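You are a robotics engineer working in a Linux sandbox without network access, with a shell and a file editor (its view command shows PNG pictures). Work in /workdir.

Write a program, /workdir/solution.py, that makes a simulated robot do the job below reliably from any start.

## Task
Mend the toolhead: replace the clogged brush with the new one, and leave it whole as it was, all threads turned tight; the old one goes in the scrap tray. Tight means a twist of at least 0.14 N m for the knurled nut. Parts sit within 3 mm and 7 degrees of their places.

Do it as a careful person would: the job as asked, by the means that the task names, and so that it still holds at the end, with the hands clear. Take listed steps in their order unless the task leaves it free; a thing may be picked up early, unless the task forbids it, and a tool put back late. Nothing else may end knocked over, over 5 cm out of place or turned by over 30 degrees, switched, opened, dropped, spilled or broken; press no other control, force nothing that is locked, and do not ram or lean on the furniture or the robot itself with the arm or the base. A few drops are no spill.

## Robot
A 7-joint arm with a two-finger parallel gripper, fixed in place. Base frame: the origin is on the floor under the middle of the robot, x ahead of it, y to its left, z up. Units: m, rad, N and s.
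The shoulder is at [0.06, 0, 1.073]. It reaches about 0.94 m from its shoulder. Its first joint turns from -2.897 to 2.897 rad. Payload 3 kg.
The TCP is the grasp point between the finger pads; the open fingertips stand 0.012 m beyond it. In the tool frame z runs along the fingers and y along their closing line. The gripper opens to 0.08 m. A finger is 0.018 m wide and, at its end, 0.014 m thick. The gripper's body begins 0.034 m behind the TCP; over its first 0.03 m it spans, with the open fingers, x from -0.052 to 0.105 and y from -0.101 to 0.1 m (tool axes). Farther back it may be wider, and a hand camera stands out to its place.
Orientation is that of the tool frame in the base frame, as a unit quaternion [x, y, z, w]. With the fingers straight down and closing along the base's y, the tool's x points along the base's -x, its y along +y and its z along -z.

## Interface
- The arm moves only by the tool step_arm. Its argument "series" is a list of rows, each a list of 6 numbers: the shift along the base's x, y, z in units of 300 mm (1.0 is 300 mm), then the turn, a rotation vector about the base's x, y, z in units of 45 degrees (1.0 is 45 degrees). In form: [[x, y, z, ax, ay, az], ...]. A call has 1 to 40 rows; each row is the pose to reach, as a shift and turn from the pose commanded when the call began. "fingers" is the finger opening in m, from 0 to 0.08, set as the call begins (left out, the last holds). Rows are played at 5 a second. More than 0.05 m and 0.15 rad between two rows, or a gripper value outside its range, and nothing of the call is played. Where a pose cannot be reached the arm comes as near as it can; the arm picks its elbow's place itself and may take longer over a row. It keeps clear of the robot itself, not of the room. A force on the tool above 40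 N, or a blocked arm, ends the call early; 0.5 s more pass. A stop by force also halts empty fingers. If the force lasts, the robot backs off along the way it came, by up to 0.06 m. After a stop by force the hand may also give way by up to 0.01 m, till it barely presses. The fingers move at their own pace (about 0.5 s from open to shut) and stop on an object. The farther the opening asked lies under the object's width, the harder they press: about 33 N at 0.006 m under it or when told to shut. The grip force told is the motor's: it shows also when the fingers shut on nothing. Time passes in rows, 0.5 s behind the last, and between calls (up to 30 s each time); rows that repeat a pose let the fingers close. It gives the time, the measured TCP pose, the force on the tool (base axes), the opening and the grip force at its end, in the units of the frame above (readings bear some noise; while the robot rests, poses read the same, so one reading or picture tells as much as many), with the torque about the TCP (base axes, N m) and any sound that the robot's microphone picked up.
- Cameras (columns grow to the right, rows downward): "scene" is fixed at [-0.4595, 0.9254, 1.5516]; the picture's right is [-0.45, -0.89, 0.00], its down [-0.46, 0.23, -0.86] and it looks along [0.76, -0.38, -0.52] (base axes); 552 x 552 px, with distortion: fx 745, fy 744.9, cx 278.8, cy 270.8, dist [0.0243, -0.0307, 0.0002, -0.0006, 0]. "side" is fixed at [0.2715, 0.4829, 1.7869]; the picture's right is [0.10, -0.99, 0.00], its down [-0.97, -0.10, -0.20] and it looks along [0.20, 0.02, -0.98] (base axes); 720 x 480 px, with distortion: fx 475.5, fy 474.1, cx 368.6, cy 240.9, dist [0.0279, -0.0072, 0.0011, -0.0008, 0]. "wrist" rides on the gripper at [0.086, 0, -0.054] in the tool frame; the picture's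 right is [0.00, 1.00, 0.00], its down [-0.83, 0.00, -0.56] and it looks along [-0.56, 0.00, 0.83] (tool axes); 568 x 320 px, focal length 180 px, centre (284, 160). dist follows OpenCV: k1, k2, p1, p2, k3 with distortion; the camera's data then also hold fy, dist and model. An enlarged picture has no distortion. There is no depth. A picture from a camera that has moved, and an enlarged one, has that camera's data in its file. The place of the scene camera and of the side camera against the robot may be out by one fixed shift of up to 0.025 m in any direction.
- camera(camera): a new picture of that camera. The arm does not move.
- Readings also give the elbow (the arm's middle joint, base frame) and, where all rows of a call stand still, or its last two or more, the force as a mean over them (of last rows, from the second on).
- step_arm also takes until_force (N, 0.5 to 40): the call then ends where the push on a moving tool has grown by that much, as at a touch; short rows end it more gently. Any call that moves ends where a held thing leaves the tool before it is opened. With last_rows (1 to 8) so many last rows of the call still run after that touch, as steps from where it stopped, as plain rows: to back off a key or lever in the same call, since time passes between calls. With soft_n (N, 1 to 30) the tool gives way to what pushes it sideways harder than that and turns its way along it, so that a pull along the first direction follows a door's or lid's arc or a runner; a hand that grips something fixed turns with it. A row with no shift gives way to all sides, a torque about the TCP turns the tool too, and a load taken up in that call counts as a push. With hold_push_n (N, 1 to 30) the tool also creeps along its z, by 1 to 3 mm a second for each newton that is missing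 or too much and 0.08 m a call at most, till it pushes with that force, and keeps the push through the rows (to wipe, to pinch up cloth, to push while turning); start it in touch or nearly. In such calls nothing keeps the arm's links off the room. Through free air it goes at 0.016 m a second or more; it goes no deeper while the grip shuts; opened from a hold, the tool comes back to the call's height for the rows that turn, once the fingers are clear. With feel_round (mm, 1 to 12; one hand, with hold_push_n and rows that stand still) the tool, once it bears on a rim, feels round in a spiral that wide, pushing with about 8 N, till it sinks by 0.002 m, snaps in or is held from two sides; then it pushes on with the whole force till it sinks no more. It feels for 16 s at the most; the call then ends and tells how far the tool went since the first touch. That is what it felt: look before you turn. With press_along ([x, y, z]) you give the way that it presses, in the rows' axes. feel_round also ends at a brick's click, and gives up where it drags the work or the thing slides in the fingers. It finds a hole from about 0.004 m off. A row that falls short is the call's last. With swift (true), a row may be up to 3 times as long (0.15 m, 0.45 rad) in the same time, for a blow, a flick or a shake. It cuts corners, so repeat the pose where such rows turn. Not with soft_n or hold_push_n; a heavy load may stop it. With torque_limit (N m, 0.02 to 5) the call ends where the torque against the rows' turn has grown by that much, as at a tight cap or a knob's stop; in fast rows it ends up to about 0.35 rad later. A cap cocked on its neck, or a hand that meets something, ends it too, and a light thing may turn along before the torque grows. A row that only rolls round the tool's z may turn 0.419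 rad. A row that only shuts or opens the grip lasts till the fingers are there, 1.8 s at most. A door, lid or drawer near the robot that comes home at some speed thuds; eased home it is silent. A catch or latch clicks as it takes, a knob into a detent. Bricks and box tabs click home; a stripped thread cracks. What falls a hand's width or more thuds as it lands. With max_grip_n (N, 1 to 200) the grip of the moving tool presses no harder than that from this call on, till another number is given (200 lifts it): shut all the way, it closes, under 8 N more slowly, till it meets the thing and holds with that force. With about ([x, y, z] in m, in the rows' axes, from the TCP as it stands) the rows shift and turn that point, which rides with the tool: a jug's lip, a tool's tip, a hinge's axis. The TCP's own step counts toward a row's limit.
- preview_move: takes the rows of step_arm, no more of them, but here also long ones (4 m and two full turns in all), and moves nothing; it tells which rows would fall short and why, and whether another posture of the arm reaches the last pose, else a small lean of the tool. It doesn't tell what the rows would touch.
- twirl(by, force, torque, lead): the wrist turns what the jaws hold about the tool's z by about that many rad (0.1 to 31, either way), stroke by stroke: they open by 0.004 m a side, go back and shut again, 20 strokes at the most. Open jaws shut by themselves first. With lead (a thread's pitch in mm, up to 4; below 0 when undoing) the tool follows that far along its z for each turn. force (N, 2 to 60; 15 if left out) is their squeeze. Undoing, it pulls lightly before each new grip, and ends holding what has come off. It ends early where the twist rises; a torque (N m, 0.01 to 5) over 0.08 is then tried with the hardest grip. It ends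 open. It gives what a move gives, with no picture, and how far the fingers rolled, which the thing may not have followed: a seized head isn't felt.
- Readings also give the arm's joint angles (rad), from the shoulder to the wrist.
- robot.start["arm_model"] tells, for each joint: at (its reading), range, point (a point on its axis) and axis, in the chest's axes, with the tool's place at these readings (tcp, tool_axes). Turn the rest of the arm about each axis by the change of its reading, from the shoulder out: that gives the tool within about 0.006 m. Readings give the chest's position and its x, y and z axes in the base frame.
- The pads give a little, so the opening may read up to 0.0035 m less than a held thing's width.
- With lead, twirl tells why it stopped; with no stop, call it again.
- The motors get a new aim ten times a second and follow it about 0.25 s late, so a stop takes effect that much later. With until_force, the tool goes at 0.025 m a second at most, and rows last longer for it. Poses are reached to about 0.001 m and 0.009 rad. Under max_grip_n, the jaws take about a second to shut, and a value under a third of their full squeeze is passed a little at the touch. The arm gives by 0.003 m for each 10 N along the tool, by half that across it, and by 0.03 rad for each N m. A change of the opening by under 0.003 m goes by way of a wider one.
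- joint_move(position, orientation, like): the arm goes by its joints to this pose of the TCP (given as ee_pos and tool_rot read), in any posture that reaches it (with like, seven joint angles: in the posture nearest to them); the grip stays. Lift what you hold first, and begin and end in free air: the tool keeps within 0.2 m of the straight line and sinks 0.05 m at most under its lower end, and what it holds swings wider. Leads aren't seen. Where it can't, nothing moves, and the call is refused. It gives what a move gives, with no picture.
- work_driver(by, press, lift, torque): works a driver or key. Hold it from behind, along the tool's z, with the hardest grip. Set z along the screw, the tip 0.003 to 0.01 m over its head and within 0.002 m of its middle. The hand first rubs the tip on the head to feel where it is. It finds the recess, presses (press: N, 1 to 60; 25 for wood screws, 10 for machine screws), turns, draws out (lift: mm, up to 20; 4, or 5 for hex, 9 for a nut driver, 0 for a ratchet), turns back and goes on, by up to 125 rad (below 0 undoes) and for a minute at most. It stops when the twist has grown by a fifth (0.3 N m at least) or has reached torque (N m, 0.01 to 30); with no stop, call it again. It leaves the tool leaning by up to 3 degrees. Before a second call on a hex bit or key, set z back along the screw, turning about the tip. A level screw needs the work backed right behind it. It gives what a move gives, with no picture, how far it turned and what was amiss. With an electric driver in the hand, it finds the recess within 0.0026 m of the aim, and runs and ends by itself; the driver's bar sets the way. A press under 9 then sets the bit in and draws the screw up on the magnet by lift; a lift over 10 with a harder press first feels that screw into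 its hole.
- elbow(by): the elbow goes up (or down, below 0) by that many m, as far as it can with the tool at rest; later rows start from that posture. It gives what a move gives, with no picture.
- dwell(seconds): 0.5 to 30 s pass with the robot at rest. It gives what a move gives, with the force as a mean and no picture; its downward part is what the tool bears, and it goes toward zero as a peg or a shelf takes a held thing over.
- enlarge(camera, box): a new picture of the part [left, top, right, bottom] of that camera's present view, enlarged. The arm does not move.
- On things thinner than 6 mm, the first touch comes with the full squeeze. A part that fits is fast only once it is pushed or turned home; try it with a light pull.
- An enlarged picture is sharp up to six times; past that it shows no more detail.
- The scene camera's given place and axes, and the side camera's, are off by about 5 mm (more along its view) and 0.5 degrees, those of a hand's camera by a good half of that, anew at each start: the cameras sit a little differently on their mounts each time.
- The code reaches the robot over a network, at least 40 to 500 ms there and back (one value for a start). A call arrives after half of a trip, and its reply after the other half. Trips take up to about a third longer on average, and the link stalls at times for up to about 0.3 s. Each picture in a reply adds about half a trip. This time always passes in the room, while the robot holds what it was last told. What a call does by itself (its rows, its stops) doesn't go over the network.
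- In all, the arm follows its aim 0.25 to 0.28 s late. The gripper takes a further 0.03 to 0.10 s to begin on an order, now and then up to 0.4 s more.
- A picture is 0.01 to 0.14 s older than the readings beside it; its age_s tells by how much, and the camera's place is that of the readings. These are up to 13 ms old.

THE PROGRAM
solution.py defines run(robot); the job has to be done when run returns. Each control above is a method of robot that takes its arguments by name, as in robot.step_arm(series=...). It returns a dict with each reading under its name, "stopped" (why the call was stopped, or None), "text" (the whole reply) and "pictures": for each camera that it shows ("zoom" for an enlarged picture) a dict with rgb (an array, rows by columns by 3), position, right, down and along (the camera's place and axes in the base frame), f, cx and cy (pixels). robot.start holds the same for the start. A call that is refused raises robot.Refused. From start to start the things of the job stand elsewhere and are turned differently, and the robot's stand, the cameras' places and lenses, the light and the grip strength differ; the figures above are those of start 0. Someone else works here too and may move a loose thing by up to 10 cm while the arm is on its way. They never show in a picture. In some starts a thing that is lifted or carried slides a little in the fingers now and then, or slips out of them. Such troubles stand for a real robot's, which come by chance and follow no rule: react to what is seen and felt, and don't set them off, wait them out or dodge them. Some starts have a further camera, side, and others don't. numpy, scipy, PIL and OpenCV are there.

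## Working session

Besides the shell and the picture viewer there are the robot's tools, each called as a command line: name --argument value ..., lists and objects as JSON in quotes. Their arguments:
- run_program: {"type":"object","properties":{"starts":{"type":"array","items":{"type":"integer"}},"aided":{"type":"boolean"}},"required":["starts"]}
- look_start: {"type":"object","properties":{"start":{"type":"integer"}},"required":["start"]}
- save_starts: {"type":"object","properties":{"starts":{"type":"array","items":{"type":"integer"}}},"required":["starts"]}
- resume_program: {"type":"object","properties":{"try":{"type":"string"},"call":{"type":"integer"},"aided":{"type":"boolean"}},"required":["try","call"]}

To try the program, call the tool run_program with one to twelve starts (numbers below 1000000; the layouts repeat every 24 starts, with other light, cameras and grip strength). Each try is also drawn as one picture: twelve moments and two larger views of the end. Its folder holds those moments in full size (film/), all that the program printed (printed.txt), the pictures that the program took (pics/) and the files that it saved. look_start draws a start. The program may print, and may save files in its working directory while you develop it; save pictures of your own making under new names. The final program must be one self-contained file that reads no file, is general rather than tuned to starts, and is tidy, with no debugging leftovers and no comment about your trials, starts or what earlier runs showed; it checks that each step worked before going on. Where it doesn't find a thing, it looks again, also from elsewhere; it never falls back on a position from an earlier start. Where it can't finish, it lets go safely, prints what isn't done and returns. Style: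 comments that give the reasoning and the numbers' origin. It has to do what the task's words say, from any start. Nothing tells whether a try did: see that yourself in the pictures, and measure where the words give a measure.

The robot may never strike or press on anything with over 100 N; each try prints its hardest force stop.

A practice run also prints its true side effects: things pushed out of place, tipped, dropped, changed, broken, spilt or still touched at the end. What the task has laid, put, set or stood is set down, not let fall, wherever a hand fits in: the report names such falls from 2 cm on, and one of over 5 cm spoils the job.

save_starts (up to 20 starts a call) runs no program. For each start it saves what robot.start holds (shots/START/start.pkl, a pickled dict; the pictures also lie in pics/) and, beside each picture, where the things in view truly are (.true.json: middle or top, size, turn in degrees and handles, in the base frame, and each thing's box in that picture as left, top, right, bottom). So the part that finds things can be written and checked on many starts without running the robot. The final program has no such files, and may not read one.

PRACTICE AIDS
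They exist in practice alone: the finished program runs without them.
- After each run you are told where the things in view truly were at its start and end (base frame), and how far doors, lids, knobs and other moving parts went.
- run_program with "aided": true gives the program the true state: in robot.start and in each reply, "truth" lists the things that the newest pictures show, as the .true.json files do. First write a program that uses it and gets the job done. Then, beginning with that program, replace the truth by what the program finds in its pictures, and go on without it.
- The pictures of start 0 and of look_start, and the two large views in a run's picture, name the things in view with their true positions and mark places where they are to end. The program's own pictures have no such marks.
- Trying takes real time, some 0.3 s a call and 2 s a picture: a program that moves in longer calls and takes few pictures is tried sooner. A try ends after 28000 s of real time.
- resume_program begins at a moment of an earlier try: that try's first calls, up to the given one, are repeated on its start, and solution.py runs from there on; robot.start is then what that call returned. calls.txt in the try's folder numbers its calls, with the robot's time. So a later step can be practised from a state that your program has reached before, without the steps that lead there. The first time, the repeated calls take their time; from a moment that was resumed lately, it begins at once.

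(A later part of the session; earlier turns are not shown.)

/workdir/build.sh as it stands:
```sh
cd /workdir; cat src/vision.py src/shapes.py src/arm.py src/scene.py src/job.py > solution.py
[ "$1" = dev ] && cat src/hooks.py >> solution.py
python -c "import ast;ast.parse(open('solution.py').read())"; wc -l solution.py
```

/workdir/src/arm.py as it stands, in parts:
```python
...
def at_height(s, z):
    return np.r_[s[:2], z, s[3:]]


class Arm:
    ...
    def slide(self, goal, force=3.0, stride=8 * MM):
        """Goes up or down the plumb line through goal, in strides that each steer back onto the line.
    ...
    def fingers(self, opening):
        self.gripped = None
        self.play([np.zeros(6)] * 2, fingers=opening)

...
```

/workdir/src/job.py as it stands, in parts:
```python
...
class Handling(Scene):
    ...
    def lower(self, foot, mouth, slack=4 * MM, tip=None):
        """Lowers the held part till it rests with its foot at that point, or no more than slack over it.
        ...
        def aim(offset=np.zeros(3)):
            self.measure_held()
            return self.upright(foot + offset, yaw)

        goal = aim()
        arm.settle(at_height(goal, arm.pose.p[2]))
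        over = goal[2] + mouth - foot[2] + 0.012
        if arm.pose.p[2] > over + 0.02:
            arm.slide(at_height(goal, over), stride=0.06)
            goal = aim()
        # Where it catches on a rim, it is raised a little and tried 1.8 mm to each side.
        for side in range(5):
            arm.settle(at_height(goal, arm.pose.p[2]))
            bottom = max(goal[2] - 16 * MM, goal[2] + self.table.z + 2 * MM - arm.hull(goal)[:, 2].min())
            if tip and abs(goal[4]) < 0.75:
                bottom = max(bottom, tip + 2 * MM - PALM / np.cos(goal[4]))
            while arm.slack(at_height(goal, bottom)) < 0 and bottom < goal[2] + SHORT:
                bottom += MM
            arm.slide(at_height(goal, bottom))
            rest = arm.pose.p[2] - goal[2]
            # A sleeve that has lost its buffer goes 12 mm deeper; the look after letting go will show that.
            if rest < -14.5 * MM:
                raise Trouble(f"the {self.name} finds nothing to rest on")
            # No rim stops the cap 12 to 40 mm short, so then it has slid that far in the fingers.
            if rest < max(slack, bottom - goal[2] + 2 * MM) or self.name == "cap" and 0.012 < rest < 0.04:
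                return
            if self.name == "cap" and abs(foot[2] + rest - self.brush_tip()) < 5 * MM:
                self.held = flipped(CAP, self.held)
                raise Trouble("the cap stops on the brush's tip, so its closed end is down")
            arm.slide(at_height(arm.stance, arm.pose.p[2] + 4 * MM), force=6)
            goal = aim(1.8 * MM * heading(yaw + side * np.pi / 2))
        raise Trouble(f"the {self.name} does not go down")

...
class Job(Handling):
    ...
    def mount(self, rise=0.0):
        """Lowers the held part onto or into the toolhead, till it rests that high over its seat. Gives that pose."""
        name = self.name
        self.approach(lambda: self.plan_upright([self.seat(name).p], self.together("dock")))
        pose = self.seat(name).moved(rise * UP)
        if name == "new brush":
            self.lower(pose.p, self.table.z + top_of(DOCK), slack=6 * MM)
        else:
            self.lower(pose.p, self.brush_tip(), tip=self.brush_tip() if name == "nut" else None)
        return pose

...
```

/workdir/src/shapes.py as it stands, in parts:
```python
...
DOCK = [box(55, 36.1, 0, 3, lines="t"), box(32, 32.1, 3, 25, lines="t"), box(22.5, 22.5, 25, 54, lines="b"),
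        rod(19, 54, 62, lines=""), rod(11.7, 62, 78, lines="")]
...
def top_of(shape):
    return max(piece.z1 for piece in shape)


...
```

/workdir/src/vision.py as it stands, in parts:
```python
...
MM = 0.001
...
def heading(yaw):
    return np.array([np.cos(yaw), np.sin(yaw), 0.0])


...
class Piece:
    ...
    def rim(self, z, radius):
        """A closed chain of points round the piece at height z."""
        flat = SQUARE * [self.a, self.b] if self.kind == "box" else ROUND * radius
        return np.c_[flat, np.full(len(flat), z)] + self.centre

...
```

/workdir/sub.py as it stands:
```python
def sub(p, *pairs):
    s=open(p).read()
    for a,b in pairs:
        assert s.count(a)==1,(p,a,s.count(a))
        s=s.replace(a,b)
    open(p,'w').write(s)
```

View /tmp/v/a.png

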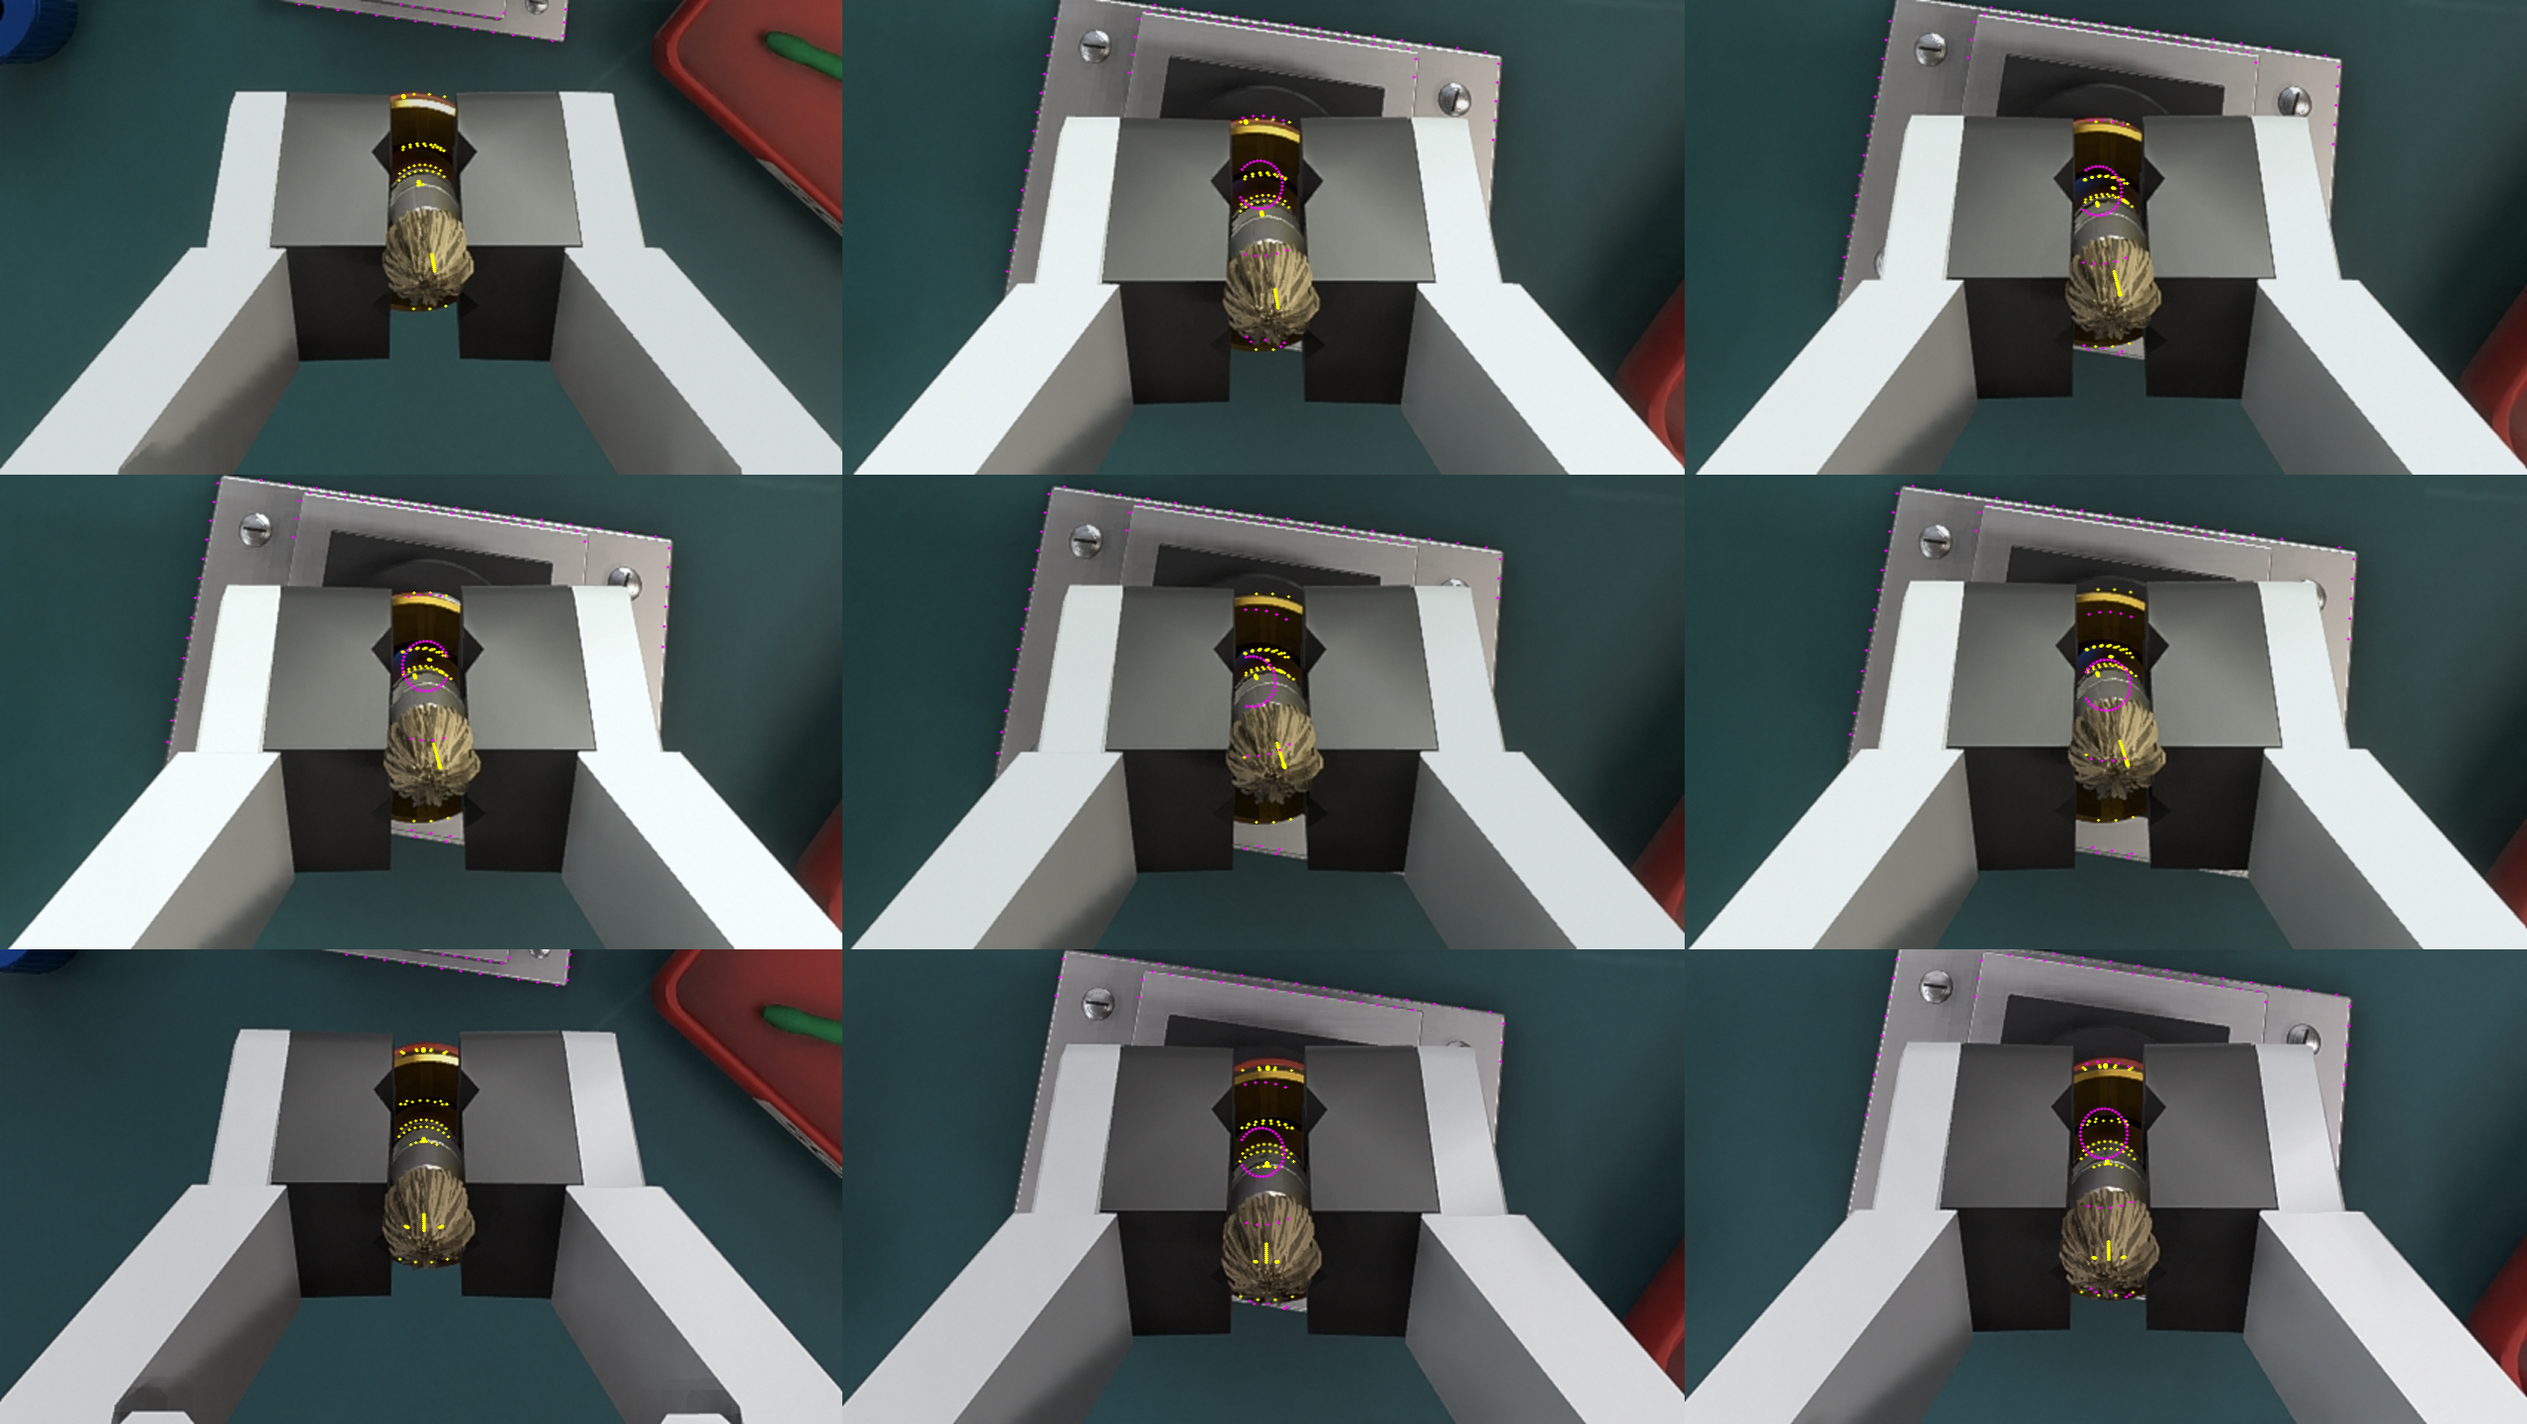

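```bash
cd /workdir; python - <<'E'
from sub import sub
sub('src/job.py',
('''        # Where it catches on a rim, it is raised a little and tried 1.8 mm to each side.
        for side in range(5):
''','''        for tries in range(16):
'''),
('''            # No rim stops the cap 12 to 40 mm short, so then it has slid that far in the fingers.
            if rest < max(slack, bottom - goal[2] + 2 * MM) or self.name == "cap" and 0.012 < rest < 0.04:
                return
''','''            # The more often it stops a little short, the likelier it is that its height in the fingers was misjudged.
            if rest < max(slack + 0.5 * MM * tries, bottom - goal[2] + 2 * MM):
                return
            # No rim stops the cap 12 to 40 mm short, so then it has slid that far in the fingers.
            if self.name == "cap" and 0.012 < rest < 0.04:
                return
'''),
('''            arm.slide(at_height(arm.stance, arm.pose.p[2] + 4 * MM), force=6)
            goal = aim(1.8 * MM * heading(yaw + side * np.pi / 2))
''','''            # It has caught on a rim. Turns by the golden angle spread the tries evenly, 2 mm apart and out to 4.6 mm.
            arm.slide(at_height(arm.stance, arm.pose.p[2] + 4 * MM), force=6)
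            goal = aim(1.2 * MM * np.sqrt(tries + 1) * heading(yaw + 2.4 * tries))
'''),
('''            self.lower(pose.p, self.table.z + top_of(DOCK), slack=6 * MM)
''','''            # Seen from its tip, a brush's height in the fingers is 6 mm uncertain; the body's rim is 48 mm up.
            self.lower(pose.p, self.table.z + top_of(DOCK), slack=10 * MM)
'''))
E
bash build.sh dev; awk 'length>120' src/{vision,shapes,arm,scene,job}.py | wc -l; for r in 032_start96 035_start47 037_start129 036_start119; do sed -n '/== cap_on/,/== last/p' runs/$r/log.txt | grep 'TOUCH\|lowered\| at ' | cut -c1-90; echo; done
```

```text
2194 solution.py
0
   #406 INJECTED DROP at [0.2863, 0.67, 1.0006]
  #425 at [0.2479 0.7838 0.7608] yaw 109 (rel 33) tilt -14 slack 0.026
  #449 at [0.2266 0.7005 0.7598] yaw 179 (rel 102) tilt -14 slack 0.062
   #459 step_arm p=[0.2265, 0.7001, 0.7611] w=0.0424/43.3 F=[0.5, 0.1, 0.7] stopped in row
   #460 step_arm p=[0.2265, 0.7001, 0.7611] w=0.0424/43.4 F=[0.4, -0.2, 0.5] stopped in ro
  #465 at [0.2272 0.7054 0.7607] yaw 179 (rel 102) tilt 46 slack 0.074
  #494 at [0.4738 0.4739 0.8791] yaw 94 (rel 45) tilt -44 slack 0.253
   #513 step_arm p=[0.4741, 0.4751, 0.8888] w=0.0431/43.3 F=[0.1, 0.5, -0.6] stopped in ro
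   #514 step_arm p=[0.4741, 0.4748, 0.8886] w=0.0431/43.0 F=[-0.3, -1.5, -0.6] stopped in 
   #520 step_arm p=[0.4739, 0.4765, 0.8885] w=0.0431/42.6 F=[0.4, -0.1, 1.1] stopped in ro
   #521 step_arm p=[0.4739, 0.4763, 0.8885] w=0.0431/42.8 F=[-0.6, -0.6, 1.6] stopped in r
   #526 step_arm p=[0.4717, 0.4747, 0.8887] w=0.0431/42.9 F=[-0.2, -0.2, -0.7] stopped in 
   #527 step_arm p=[0.4717, 0.4745, 0.8887] w=0.0431/42.9 F=[-0.3, 0.3, 1.9] stopped in ro
   #532 step_arm p=[0.474, 0.4728, 0.882] w=0.0431/43.1 F=[0.2, -0.5, 1.4] stopped in row 
   #533 step_arm p=[0.4742, 0.4726, 0.881] w=0.0431/43.1 F=[1.1, -0.7, -0.1] stopped in ro
  #533 lowered cap off [ 0.3 -2.4  1.9]
  #540 at [0.4735 0.475  0.8707] yaw 34 (rel -15) tilt 0 slack 0.173
   #552 step_arm p=[0.4738, 0.4744, 0.8713] w=0.0434/43.4 F=[0.1, -1.3, 0.4] stopped in ro

  #432 at [0.4384 0.6513 0.872 ] yaw 5 (rel -55) tilt -0 slack 0.050
   #454 step_arm p=[0.4372, 0.6521, 0.8799] w=0.0433/30.8 F=[0.0, 0.5, 0.6] stopped in row
   #455 step_arm p=[0.4373, 0.6521, 0.8799] w=0.0433/30.9 F=[-0.7, -0.6, 0.9] stopped in r
   #461 step_arm p=[0.44, 0.6529, 0.88] w=0.0433/31.0 F=[0.2, -0.2, -0.2] stopped in row 1
   #462 step_arm p=[0.4399, 0.6528, 0.88] w=0.0433/31.0 F=[0.0, 0.1, 0.2] stopped in row 1
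   #468 step_arm p=[0.437, 0.6529, 0.8796] w=0.0433/31.0 F=[0.3, -0.6, 0.5] stopped in row
   #469 step_arm p=[0.437, 0.6528, 0.8796] w=0.0433/30.8 F=[0.1, 0.2, 0.9] stopped in row 
   #475 step_arm p=[0.4357, 0.6523, 0.8796] w=0.0433/30.8 F=[-0.2, -0.7, 0.1] stopped in r
   #476 step_arm p=[0.4357, 0.6523, 0.8796] w=0.0433/30.4 F=[-0.3, 1.0, 0.6] stopped in ro
   #482 step_arm p=[0.4377, 0.6508, 0.8734] w=0.0433/30.8 F=[0.6, 0.1, 0.3] stopped in row
   #483 step_arm p=[0.4377, 0.6508, 0.8733] w=0.0433/30.2 F=[0.0, -0.4, 0.7] stopped in ro
  #483 lowered cap off [ 0.4 -1.1  0.7]
   #484 step_arm p=[0.438, 0.651, 0.8721] w=0.0433/31.0 F=[-0.1, -1.0, 0.0] stopped in row
   #489 step_arm p=[0.437, 0.651, 0.8723] w=0.0433/31.2 F=[0.4, 0.8, 0.3] stopped in row 1

  #553 at [0.5092 0.4392 0.8725] yaw -11 (rel -55) tilt -0 slack 0.176
   #576 step_arm p=[0.5085, 0.4407, 0.8805] w=0.0421/42.0 F=[0.4, 0.3, 0.6] stopped in row
   #577 step_arm p=[0.5085, 0.4406, 0.8805] w=0.0421/42.2 F=[-0.5, -0.5, 0.2] stopped in r
   #583 step_arm p=[0.5117, 0.4386, 0.8805] w=0.0421/42.2 F=[0.9, -0.1, 1.0] stopped in ro
   #584 step_arm p=[0.5112, 0.4393, 0.8804] w=0.0421/42.2 F=[0.3, -0.2, 0.4] stopped in ro
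   #590 step_arm p=[0.5103, 0.4412, 0.8806] w=0.0421/41.5 F=[-0.6, -0.6, 0.5] stopped in r
   #591 step_arm p=[0.5102, 0.4412, 0.8806] w=0.0421/41.7 F=[-0.2, 0.5, 0.4] stopped in ro
   #597 step_arm p=[0.5065, 0.4411, 0.8806] w=0.0421/42.0 F=[-0.9, -0.3, 0.7] stopped in r
   #598 step_arm p=[0.5065, 0.441, 0.8806] w=0.0421/42.1 F=[-0.2, -0.8, 0.2] stopped in ro
   #605 step_arm p=[0.5089, 0.438, 0.8738] w=0.0421/42.3 F=[0.1, 0.1, 0.7] stopped in row 
   #606 step_arm p=[0.5089, 0.438, 0.8738] w=0.0421/41.7 F=[-0.5, -0.5, 0.5] stopped in ro
  #606 lowered cap off [-0.4 -1.7  1.3]
   #607 step_arm p=[0.5088, 0.438, 0.8727] w=0.0421/42.3 F=[0.0, -1.0, 0.9] stopped in row
   #611 step_arm p=[0.5088, 0.4376, 0.8787] w=0.0421/41.7 F=[0.3, 2.4, -2.7] stopped in ro
   #612 step_arm p=[0.5086, 0.4376, 0.8762] w=0.0421/41.5 F=[1.1, 1.7, -2.1] stopped in ro

  #387 at [0.4382 0.6509 0.872 ] yaw 5 (rel -55) tilt -0 slack 0.050
   #406 step_arm p=[0.437, 0.6521, 0.8803] w=0.0419/39.0 F=[0.7, -0.6, 0.6] stopped in row
   #407 step_arm p=[0.4369, 0.6517, 0.8803] w=0.0419/38.8 F=[-0.6, 0.3, 0.5] stopped in ro
   #414 step_arm p=[0.4387, 0.6517, 0.8736] w=0.0419/39.0 F=[1.0, 1.1, 0.9] stopped in row
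   #415 step_arm p=[0.4388, 0.6515, 0.8735] w=0.0419/39.2 F=[-0.3, -0.2, 1.6] stopped in r
  #415 lowered cap off [ 2.2 -0.3  0.7]
   #416 step_arm p=[0.4387, 0.6517, 0.8723] w=0.0419/39.3 F=[-1.0, -0.3, 0.7] stopped in r
```

```bash
cd /workdir && ls && cat build.sh && wc -l src/*.py solution.py && ls runs | tail -5
```

```text
build.sh
dev.py
e1.py
f1.py
gt.py
lib.py
montage.py
old
pics
reheld.py
rims.py
runs
shots
show.sh
solution.py
src
start0
sub.py
t1.py
t2.py
t3.py
tables.pkl
tr.py
cd /workdir; cat src/vision.py src/shapes.py src/arm.py src/scene.py src/job.py > solution.py
[ "$1" = dev ] && cat src/hooks.py >> solution.py
python -c "import ast;ast.parse(open('solution.py').read())"; wc -l solution.py
   192 src/arm.py
   165 src/hooks.py
   610 src/job.py
   475 src/scene.py
   356 src/shapes.py
   396 src/vision.py
  2194 solution.py
  4388 total
040_start186
040_start187
040_start188
040_start189
040_start190
```

```bash
cd /workdir && cat src/job.py
```

```text
# ---------------------------------------------------------------------------------------------
# Taking and putting
# ---------------------------------------------------------------------------------------------

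@dataclass
class Grip:
    """How a part is gripped. The heights are the TCP's along the part, in mm, as it stands, lies or is upside down."""
    width: float
    standing: float
    lying: float
    upside_down: float = 0
    # For a standing part, the best first. Leaning lengthens the reach, most of all at about 0.9 rad.
    tilts: tuple = (0, 0.3, 0.55, 0.85)


GRIPS = {"cap": Grip(44 * MM, 78, 86, 25),
         # Held by its top, so that the palm stays over the brush's tip when the nut is on its thread.
         "nut": Grip(32 * MM, 46, 32, 6),
         # An upright hand meets the brush's tip before it gets down to the rings; leaning 50 degrees it holds both.
         "buffer": Grip(21 * MM, 12, 6, 0, (0.87,)),
         "sleeve": Grip(21 * MM, 12, 6, 0, (0.87,)),
         # Taken with the hand leaning back, it lies nearly level once the hand leans forward.
         "old brush": Grip(8 * MM, 90, 75, tilts=(-0.78, -0.65)),
         # By the shaft above the rings, which ride on its collar.
         "new brush": Grip(7 * MM, 99, 75)}


# At the end of its reach the arm gets less far down. Rings may then slide this far on the brush by themselves.
SHORT = 18 * MM


def opened(width):
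    """The opening that leaves 12 mm on each side of a thing that wide."""
    return min(width + 24 * MM, 0.08)


def askew(pose, yaw):
    """How far a part that lies is turned from the way in which the hand looks, either end first."""
    return wrap(2 * (direction_of(pose) - yaw)) / 2 if is_level(pose) else 0.0


def span(name, skew):
    """A part's width between fingers that are that far askew to it; they cover 30 mm of its length at most."""
    width, length, skew = GRIPS[name].width, top_of(SHAPES[name]), abs(skew)
    return min(width * np.cos(skew) + length * np.sin(skew), width / np.cos(skew) + 30 * MM * np.tan(skew))


class Handling(Scene):
    def lean(self):
        """The hand's tilt at which the held part is upright."""
        return np.arctan2(self.held.axis[0], -self.held.axis[2])

    def can_stand(self):
        """Whether the hand can lean far enough to stand its load upright, and holds it squarely."""
        return abs(self.lean()) < 1.05 and abs(self.held.axis[1]) < 0.2

    def grip_at(self, name, pose, yaw, tilt):
        """The stance that grips a part in that pose, the fingertips 1.5 mm or more over what it rests on."""
        grip, length, skew = GRIPS[name], top_of(SHAPES[name]) / MM, askew(pose, yaw)
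        if is_level(pose):
            height = grip.lying
            if name in BRUSHES:      # 22 mm beyond its rings' middles, or by its handle if only bristles are left there
                height = max([height, *(self.middle_on(name, ring)[2] / MM + 22 for ring in self.threaded(name))])
                height = height if height < 108 else 25
            elif heading(yaw) @ pose.axis < 0:      # near the end that the hand leans to
                height = length - height
            if abs(skew) < 0.22:
                yaw += skew
            elif length < 50:       # else the fingers would slide off a corner
                height = length / 2
        elif pose.axis[2] > 0:      # no deeper than leaves 3 mm between the palm and the part's top
            depth = (PALM - 3 * MM - grip.width / 2 * abs(np.sin(tilt))) / np.cos(tilt)
            height = max(grip.standing, length - depth / MM)
        else:
            height = grip.upside_down
        point = pose.out(height * MM * UP)
        lowest = self.floor(point[None])[0, 2] + (1.5 + 12 * np.cos(tilt) + 9 * abs(np.sin(tilt))) * MM
        return stance([*point[:2], max(point[2], lowest)], yaw, tilt)

    def lying_grip(self, name, pose, tilt, turns, ignore=()):
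        """The best grip on a part that lies, with the hand looking one of these turns away from its top."""
        top, limits = direction_of(pose), self.yaws(pose.p)
        yaws = np.add.outer(turns, top + 2 * np.pi * np.arange(-1, 2)).ravel()
        stances = [self.grip_at(name, pose, yaw, tilt) for yaw in yaws if limits[0] <= yaw <= limits[-1]]
        return self.best(stances, ignore, opened(span(name, askew(pose, top + turns[0]))))

    def raising_grip(self, name, pose, ignore=()):
        """Leaning 45 degrees toward the top of a part that lies, the hand can stand it up by leaning as far back."""
        return self.lying_grip(name, pose, 0.8, [0, np.pi] if name in RINGS else [0], ignore)

    def any_grips(self, name, pose, ignore):
        """Grips that only serve to lay a part somewhere else; askew ones get at what lies far off or by a wall."""
        for skew in (0, 0.45, 0.9, 1.4):
            for tilt in (0, 0.25, -0.25, 0.5, 0.8) if span(name, skew) < 0.066 else ():
                cost, s = self.lying_grip(name, pose, tilt, [skew, -skew, np.pi + skew, np.pi - skew], ignore)
                yield cost + skew, s

    def plan_grip(self, name):
        """The best stance to take a part with, such that it can then be put where it belongs."""
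        pose, ignore = self.places[name], self.together(name)
        tilts, opening = GRIPS[name].tilts, opened(GRIPS[name].width)
        if is_level(pose):
            cost, s = self.raising_grip(name, pose, ignore)
            return s if cost < 4 and name != "old brush" else first_easy(self.any_grips(name, pose, ignore))
        if pose.axis[2] < 0 and name not in RINGS:
            tilts = (-0.6,)       # to be laid on its side first
        elif name in RINGS and not any(name in self.threaded(brush) for brush in BRUSHES):
            tilts = (0.7, 0.5, 0.3, 0)      # more would bring the hand's body down on the table
        options = []
        for tilt in tilts:
            cost, s = self.best([self.grip_at(name, pose, yaw, tilt) for yaw in self.yaws(pose.p)], ignore, opening)
            if not self.on_head(name):
                point = self.seat(name).out(GRIPS[name].standing * MM * UP)
                cost += self.best([stance(point, yaw, tilt) for yaw in self.yaws(point)], self.together("dock"))[0]
            options.append((cost + 4 * abs(tilt - tilts[0]), s))
        return cheapest(options)[1]

    def descend(self, goal, opening):
        """Comes down to a stance with the fingers that far open."""
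        arm = self.arm
        arm.fingers(opening)
        arm.settle(at_height(goal, arm.pose.p[2]))
        if arm.slide(goal, stride=0.02) and arm.pose.p[2] - goal[2] > 4 * MM:
            raise Blocked("the hand met something on its way down")
        arm.settle(at_height(goal, max(goal[2], arm.pose.p[2] - MM)))

    def shut(self, name):
        """Shuts the fingers on a part, and checks its width; the pads give by up to 3.5 mm."""
        arm, pose = self.arm, self.places[name]
        skew = askew(pose, arm.stance[3])
        arm.fingers(0.0)
        if -4 * MM < arm.opening - GRIPS[name].width < 1.5 * MM:
            # The pads have centred it between them and squared it to their closing line.
            self.held = arm.pose.inverse() * pose.turned(-skew, arm.pose.p)
            if name in RINGS and self.held.axis[2] > 0:      # a ring is the same either way up
                self.held = flipped(RING, self.held)
            self.held = Pose(self.held.p * [1, 0, 1], tool_at(stance([0, 0, 0], 0, self.lean())).R.T)
        elif abs(skew) > 0.22 and arm.opening > 8 * MM:
            self.held = arm.pose.inverse() * pose
        else:
            self.lose(*self.riders(name))
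            raise Trouble(f"the fingers missed the {name}")
        self.hold(self.riders(name))

    def hold(self, parts):
        """Notes that these parts are in the fingers."""
        self.arm.gripped, self.load = self.arm.opening, parts
        for part in parts:
            del self.places[part]

    def grip(self, name):
        """Goes to a part and shuts the fingers on it."""
        goal = self.approach(lambda: self.plan_grip(name), name)
        self.require(name)
        pose = self.places[name]
        goal = self.grip_at(name, pose, *goal[3:])
        self.descend(goal, opened(span(name, askew(pose, goal[3]))))
        self.shut(name)

    def comes_free(self, twist=0.0):
        """Raises the held part by 1 cm, turning it, and weighs it. If the toolhead came along, it is set back.

        A part weighs under 0.7 N, and the toolhead, which only stands in its dock, over 2 N.
        """
        arm = self.arm
        before = arm.stance
        arm.move(before + [0, 0, 6 * MM, twist, 0], pace=1.5 * MM)
        # The last way is straight up, so that rubbing in the dock adds to the weight instead of hiding it.
        arm.move(at_height(arm.stance, before[2] + 10 * MM), pace=3 * MM)
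        if arm.load() < 1.3:
            return True
        arm.slide(at_height(arm.stance, before[2]))
        return False

    def lift(self):
        """Draws the load straight up and aloft, gently, since it has to come off or out of its post."""
        arm = self.arm
        start = arm.stance
        if arm.slide(self.aloft(start), force=6, stride=0.025):
            name = self.name
            arm.slide(start)
            self.let_go(arm.pose * self.held)
            raise Trouble(f"the {name} is caught")

    def take(self, name):
        self.grip(name)
        self.lift()

    def note(self, pose):
        """Notes that the load is out of the fingers, in that pose."""
        for part, height in self.load.items():
            self.places[part] = pose * Pose(height * UP)
        self.load = {}

    def open(self, pose):
        self.arm.fingers(opened(max(GRIPS[self.name].width, self.arm.opening)))
        self.note(pose)

    def let_go(self, pose):
        self.open(pose)
        self.arm.move(self.aloft(self.arm.stance), pace=0.015)

    def leave(self, pose, within=6 * MM):
        """Lets go, and looks whether the parts are where they were put. If not, they will be searched for."""
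        arm, name, load = self.arm, self.name, self.load
        self.let_go(pose)
        if abs(arm.stance[4]) > 0.4:
            self.travel(self.lookout(middle_of(SHAPES[name], pose), 0.8))
        if self.measure(name, within):
            return
        # A light part can cling to a finger and come up with it. Then the fingers shut on it again.
        arm.fingers(0.0)
        if arm.opening > GRIPS[name].width / 2:
            self.hold(load)
            raise Trouble(f"the {name} clung to a finger")
        arm.fingers(opened(GRIPS[name].width))
        self.lose(*load)
        raise Trouble(f"the {name} is not where it was put")

    def upright(self, foot, yaw):
        """The stance that stands the held part upright with its foot there."""
        return stance(foot - tool_at(stance([0, 0, 0], yaw, self.lean())).R @ self.held.p, yaw, self.lean())

    def plan_upright(self, feet, ignore=()):
        """A stance that stands the held part on one of these points, the first if that is easy."""
        opening = opened(GRIPS[self.name].width)
        return first_easy(self.best([self.upright(foot, yaw) for yaw in self.yaws(foot)], ignore, opening)
                          for foot in feet)

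    def lower(self, foot, mouth, slack=4 * MM, tip=None):
        """Lowers the held part till it rests with its foot at that point, or no more than slack over it.

        It is lined up over the height mouth. tip is the height of a brush's tip that the palm must not meet.
        """
        arm, yaw = self.arm, self.arm.stance[3]

        def aim(offset=np.zeros(3)):
            self.measure_held()
            return self.upright(foot + offset, yaw)

        goal = aim()
        arm.settle(at_height(goal, arm.pose.p[2]))
        over = goal[2] + mouth - foot[2] + 0.012
        if arm.pose.p[2] > over + 0.02:
            arm.slide(at_height(goal, over), stride=0.06)
            goal = aim()
        for tries in range(16):
            arm.settle(at_height(goal, arm.pose.p[2]))
            bottom = max(goal[2] - 16 * MM, goal[2] + self.table.z + 2 * MM - arm.hull(goal)[:, 2].min())
            if tip and abs(goal[4]) < 0.75:
                bottom = max(bottom, tip + 2 * MM - PALM / np.cos(goal[4]))
            while arm.slack(at_height(goal, bottom)) < 0 and bottom < goal[2] + SHORT:
                bottom += MM
            arm.slide(at_height(goal, bottom))
            rest = arm.pose.p[2] - goal[2]
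            # A sleeve that has lost its buffer goes 12 mm deeper; the look after letting go will show that.
            if rest < -14.5 * MM:
                raise Trouble(f"the {self.name} finds nothing to rest on")
            # The more often it stops a little short, the likelier it is that its height in the fingers was misjudged.
            if rest < max(slack + 0.5 * MM * tries, bottom - goal[2] + 2 * MM):
                return
            # No rim stops the cap 12 to 40 mm short, so then it has slid that far in the fingers.
            if self.name == "cap" and 0.012 < rest < 0.04:
                return
            if self.name == "cap" and abs(foot[2] + rest - self.brush_tip()) < 5 * MM:
                self.held = flipped(CAP, self.held)
                raise Trouble("the cap stops on the brush's tip, so its closed end is down")
            # It has caught on a rim. Turns by the golden angle spread the tries evenly, 2 mm apart and out to 4.6 mm.
            arm.slide(at_height(arm.stance, arm.pose.p[2] + 4 * MM), force=6)
            goal = aim(1.2 * MM * np.sqrt(tries + 1) * heading(yaw + 2.4 * tries))
        raise Trouble(f"the {self.name} does not go down")

    def park(self):
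        """Stands the held part on the table."""
        goal = self.approach(lambda: self.plan_upright(self.parking()))
        foot = self.floor((tool_at(goal) * self.held).p[None])[0]
        self.lower(foot, foot[2], slack=8 * MM)
        self.leave(Pose(foot), 14 * MM)

    def lay(self, spots, drawback, into=()):
        """Lays the held part on its side at one of the floor points that spots gives.

        drawback gives the cost of its lying in a pose. into names the thing that it is laid in, if any.
        """
        arm, name = self.arm, self.name
        self.measure_held()

        def laid(spot, yaw):
            # A brush is let down foot first, 10 degrees off level, which keeps the hand over the tray's rim.
            tilt = self.lean() - np.sign(self.lean()) * (1.4 if name in BRUSHES else np.pi / 2)
            part = tool_at(stance([0, 0, 0], yaw, tilt)) * self.held
            lowest = np.vstack(rims(self.shape_of(self.load), part))[:, 2].min()
            s = stance(spot - [*middle_of(SHAPES[name], part)[:2], lowest], yaw, tilt)
            s[2] += max(spot[2] + 2 * MM - arm.hull(s)[:, 2].min(), 0)
            return s, lying(name, direction_of(part)).moved(spot)

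        def plan(spot):
            ways = [laid(spot, yaw) for yaw in self.yaws(spot)]
            return cheapest((self.best([s], into, opened(arm.opening))[0] + drawback(pose), s) for s, pose in ways)

        goal = self.approach(lambda: first_easy(map(plan, spots())), *into)
        for thing in into:
            self.require(thing, 8 * MM)
        middle = middle_of(SHAPES[name], tool_at(goal) * self.held)
        spot = min(spots(), key=lambda point: np.linalg.norm(point - middle))
        self.measure_held()
        goal, pose = laid(spot, goal[3])
        arm.settle(at_height(goal, arm.pose.p[2]))
        if not arm.slide(at_height(goal, goal[2] + 0.025), stride=0.06):
            arm.slide(at_height(goal, goal[2] - 3 * MM), force=2.5)
        if arm.pose.p[2] - goal[2] > 0.012:
            raise Trouble(f"the {name} does not get down")
        self.leave(pose, 12 * MM)

    def lay_handy(self):
        """Lays the held part on the table such that it can be stood up from there, even if it ends 0.2 rad off."""
        def drawback(pose):      # a grip that low costs 1 anywhere
            return max(self.raising_grip(self.name, pose.turned(off, pose.p))[0] for off in (0.2, -0.2)) - 1

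        self.lay(self.parking, drawback)

    def shake_down(self):
        """Holds a brush upright by its handle, so that its rings slide back to the collar, and lays it down again."""
        self.approach(lambda: self.plan_upright(self.parking()))
        self.lay_handy()

    def recover(self, trouble):
        """Gets the hand clear after a trouble. What it still carries, it keeps."""
        arm = self.arm
        if self.goal is not None and not isinstance(trouble, Slipped):
            self.shunned += [self.goal] * (4 if isinstance(trouble, Blocked) else 1)
        if self.load and isinstance(trouble, Slipped):
            self.lose(*self.load)
            arm.gripped, width = None, arm.gripped
            arm.load()
            arm.gripped = width
        if self.load and (not arm.gripped or arm.empty()):
            self.lose(*self.load)
            self.open(arm.pose * self.held)
        elif not self.load:
            arm.fingers(min(arm.opening + 0.015, 0.08))
        elif not self.comes_free():      # it has taken hold on the toolhead after all
            self.leave(self.seat(self.name))
        if "cap" in self.places or self.load:
            top = self.aloft(arm.stance)
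            if arm.pose.p[2] < top[2]:
                arm.slide(top, force=8, stride=0.03)
        # The reach of each stance is reckoned with the elbow up.
        arm.call("elbow", by=0.2)


# ---------------------------------------------------------------------------------------------
# The job
# ---------------------------------------------------------------------------------------------

class Job(Handling):
    def __init__(self, robot):
        super().__init__(robot)
        self.camera = robot.start["pictures"]["scene"]
        self.ready = False      # the table is mapped and the camera calibrated
        self.laid = False       # the old brush was set down in the tray, and did not just fall in
        self.tight = False      # the nut
        self.fast = False       # the cap
        self.checked = False    # the last look

    def look_round(self):
        self.survey(self.camera)
        self.measure_toolhead()
        self.ready = True

    def cap_off(self):
        self.grip("cap")
        # A straight pull would lift the whole toolhead; a small twist pops the cap, and it must rise meanwhile,
        # or it snaps on again. The first twist is toward the middle of the wrist's range.
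        way = np.sign(self.yaws(self.arm.pose.p).mean() - self.arm.stance[3])
        if not any(self.comes_free(way * twist) for twist in (0.25, 0.5, -0.5)):
            self.let_go(self.seat("cap"))
            raise Trouble("the cap does not come off")
        self.lift()

    def nut_stance(self, yaw):
        """Upright over the nut, the palm 3 mm clear of the brush's tip; the fingertips then hold its top 5 mm."""
        return stance([*self.places["dock"].p[:2], self.brush_tip() - PALM + 3 * MM], yaw, 0)

    def down_to_nut(self, yaw):
        self.approach(lambda: self.nut_stance(yaw))
        self.require("nut")
        self.descend(self.nut_stance(yaw), 0.05)

    def nut_off(self):
        """Undoes the nut in strokes over the wrist's whole range; its 22 rad take five.

        The toolhead hangs on it meanwhile, square in its dock, and sinks away as the thread ends.
        So the nut is never let go half off, where it would fall back askew and bind.
        """
        arm, yaws = self.arm, self.yaws(self.places["dock"].p)
        self.down_to_nut(yaws[1])
        for stroke in range(1, 9):
            self.shut("nut")
            if self.comes_free(yaws[-2] - yaws[1]):
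                return self.lift()
            self.open(self.seat("nut").moved(THREAD * min(stroke / 5, 1) * UP))
            arm.move(self.nut_stance(yaws[1]))
            arm.settle(self.nut_stance(yaws[1]))
        raise Trouble("the nut does not come off")

    def rings_on(self):
        """Threads the held rings on the new brush, wherever that stands."""
        height = RING_SEATS[len(self.threaded("new brush"))]

        def foot():
            return self.places["new brush"].out(height * UP)

        def plan():
            low, high = (self.plan_upright([foot() + rise * UP], self.together("new brush")) for rise in (0, SHORT))
            return high if low is None else low

        self.approach(plan, "new brush")
        self.require("new brush")
        tip = self.places["new brush"].p[2] + BRUSH_LENGTH
        self.lower(foot(), tip, slack=8 * MM, tip=tip)
        self.leave(Pose(foot()))

    def into_tray(self):
        def drawback(pose):      # more than 33 degrees across the tray, it would lie on the rim
            return 0 if abs(askew(pose, self.places["tray"].yaw)) < 0.58 else np.inf

        try:
            self.lay(lambda: [self.places["tray"].out(FLOORS["tray"] * UP)], drawback, ("tray",))
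        finally:
            self.laid = not self.load

    def mount(self, rise=0.0):
        """Lowers the held part onto or into the toolhead, till it rests that high over its seat. Gives that pose."""
        name = self.name
        self.approach(lambda: self.plan_upright([self.seat(name).p], self.together("dock")))
        pose = self.seat(name).moved(rise * UP)
        if name == "new brush":
            # Seen from its tip, a brush's height in the fingers is 6 mm uncertain; the body's rim is 48 mm up.
            self.lower(pose.p, self.table.z + top_of(DOCK), slack=10 * MM)
        else:
            self.lower(pose.p, self.brush_tip(), tip=self.brush_tip() if name == "nut" else None)
        return pose

    def brush_in(self):
        self.leave(self.mount())

    def nut_on(self):
        self.leave(self.mount(THREAD))

    def tighten(self):
        """Turns the nut down to 0.23 N m: well over the 0.14 asked for, and under the 0.3 at which the pads slip."""
        arm = self.arm
        self.down_to_nut(arm.bearing(self.places["dock"].p) + 0.8)
        for _ in range(6):
            stopped = arm.call("twirl", by=7.5, force=20, torque=0.23, lead=1.5)["stopped"] or ""
            if stopped:
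                break
            arm.settle(self.nut_stance(arm.stance[3]))
        arm.fingers(0.055)
        arm.move(self.aloft(arm.stance), pace=0.015)
        if not self.identify("nut", self.seat("nut"), self.two_views("nut", self.seat("nut"))):
            self.lose("nut")
            raise Trouble("the nut is not on the toolhead")
        # A nut that binds askew gives the twist too, but stands high.
        if self.places["nut"].p[2] - self.seat("nut").p[2] > THREAD / 2:
            self.nut_off()
            raise Trouble("the nut did not run down its thread")
        if "rose to the torque" not in stopped:
            raise Trouble("the nut is not tight yet")
        self.tight = True

    def cap_on(self):
        pose = self.mount()
        # Held aslant it would swing under the push, so it is then gripped anew.
        if abs(self.lean()) > 0.6:
            self.leave(pose)
        self.press_cap()

    def press_cap(self):
        """Pushes the cap home, no harder than it needs, and tries it with a light pull."""
        arm = self.arm
        if not self.load:
            self.grip("cap")
        for force in (14, 22, 32):
            rows = [[0, 0, -k * MM, 0, 0, 0] for k in range(2, 27, 2)]
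            if not arm.play(rows, until_force=force):
                arm.play(-np.array(rows))
            if not self.comes_free():
                self.leave(self.seat("cap"))
                self.fast = True
                return
            arm.slide(at_height(arm.stance, arm.pose.p[2] - 0.012))
        raise Trouble("the cap does not hold")

    def last_look(self):
        """Someone may have moved the tray or the brush in it meanwhile."""
        self.travel(self.lookout(self.places["tray"].p, 0.0))
        self.glance(self.arm.view())
        self.require("tray", 8 * MM)
        self.require("old brush", 12 * MM)
        self.checked = True

    def scrapped(self):
        pose = self.places.get("old brush")
        return self.laid and pose is not None and self.over("tray", pose.out(np.outer([0, BRUSH_LENGTH], UP))).all()

    def missing(self):
        """The parts that the toolhead still lacks, in the order in which they go on."""
        brush = self.on_head("new brush")
        rings = self.threaded("new brush") if brush else []
        there = {"new brush": brush, "buffer": rings[:1] == RINGS[:1], "sleeve": rings == RINGS,
                 "nut": self.tight, "cap": self.fast}
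        return [name for name in there if not there[name]]

    def where_to(self):
        """The step that puts the held part where it has to go now."""
        name = self.name
        if name == "old brush":
            return self.into_tray
        if not self.can_stand():
            return self.lay_handy
        if name == "new brush":
            return self.brush_in if self.held.inverse().p[2] > 48 * MM else self.shake_down
        if name in RINGS and name not in self.lost:
            rings = self.threaded("new brush") + list(self.load)
            if rings == RINGS[:len(rings)] and not is_level(self.places["new brush"]):
                return self.rings_on
        elif name == self.missing()[0] and name not in self.lost:
            return self.nut_on if name == "nut" else self.cap_on
        return self.park

    def next_step(self):
        """The step that the state of things calls for, so the work goes on from wherever a trouble left it."""
        if not self.ready:
            return self.look_round
        if self.lost and self.name not in self.lost:
            return partial(self.find, next(name for name in SHAPES if name in self.lost))
        if self.load:
            return self.where_to()
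        part = next(iter(self.missing()), None)
        if part not in (None, "cap") and self.on_head("cap"):
            return self.cap_off
        if part not in (None, "cap", "nut") and self.on_head("nut"):
            return self.nut_off
        # The rings go straight from the old brush onto the new one, and ride on that into the toolhead.
        for brush in reversed(BRUSHES):
            rings = self.threaded(brush)
            if rings and (brush == "old brush" or rings != RINGS[:len(rings)]):
                return partial(self.take, "buffer" if "sleeve" in self.riders("buffer") else rings[-1])
        if not self.scrapped():
            return partial(self.take, "old brush")
        # Rings that have come loose are fetched while no brush stands out of the toolhead to be in the arm's way.
        if part == "new brush" and not is_level(self.places[part]):
            part = [*RINGS, part][len(self.threaded(part))]
        if part is None:
            return None if self.checked else self.last_look
        if part in ("nut", "cap") and self.on_head(part):
            return self.tighten if part == "nut" else self.press_cap
        return partial(self.take, part)

    def work(self):
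        """Does step after step. A whole job has 17; the rest is for second tries."""
        troubles = 0
        for _ in range(70):
            step, self.goal = self.next_step(), None
            if step is None:
                return
            try:
                step()
            except Trouble as trouble:
                print("Trouble:", trouble)
                with suppress(Trouble):
                    self.recover(trouble)
                troubles += 1
                if troubles > 14:
                    break
        raise Hopeless("too many tries")

    def withdraw(self):
        """Sets down what the hand still holds, on a bare spot or else where it is, and gets clear."""
        arm = self.arm
        with suppress(Trouble):
            if self.load:
                (self.park if self.can_stand() else self.lay_handy)()
        with suppress(Trouble):
            if self.load:
                arm.slide(at_height(arm.stance, self.table.z), stride=0.02)
                self.let_go(arm.pose * self.held)
        with suppress(Trouble):
            arm.slide(at_height(arm.stance, arm.pose.p[2] + 0.04), force=8, stride=0.04)

    def undone(self):
        if not self.ready:
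            return ["all of the job"]
        return ([] if self.scrapped() else ["the old brush is not in the tray"]) + [
            f"the {name} is not fitted" for name in self.missing()]


def run(robot):
    job = Job(robot)
    try:
        job.work()
    except Exception as reason:      # whatever ends the work, the hand still has to let go safely
        print("Stopping:", reason)
    job.withdraw()
    undone = job.undone()
    print("Not done: " + "; ".join(undone) if undone else "The toolhead is mended, and the old brush is in the tray.")
```

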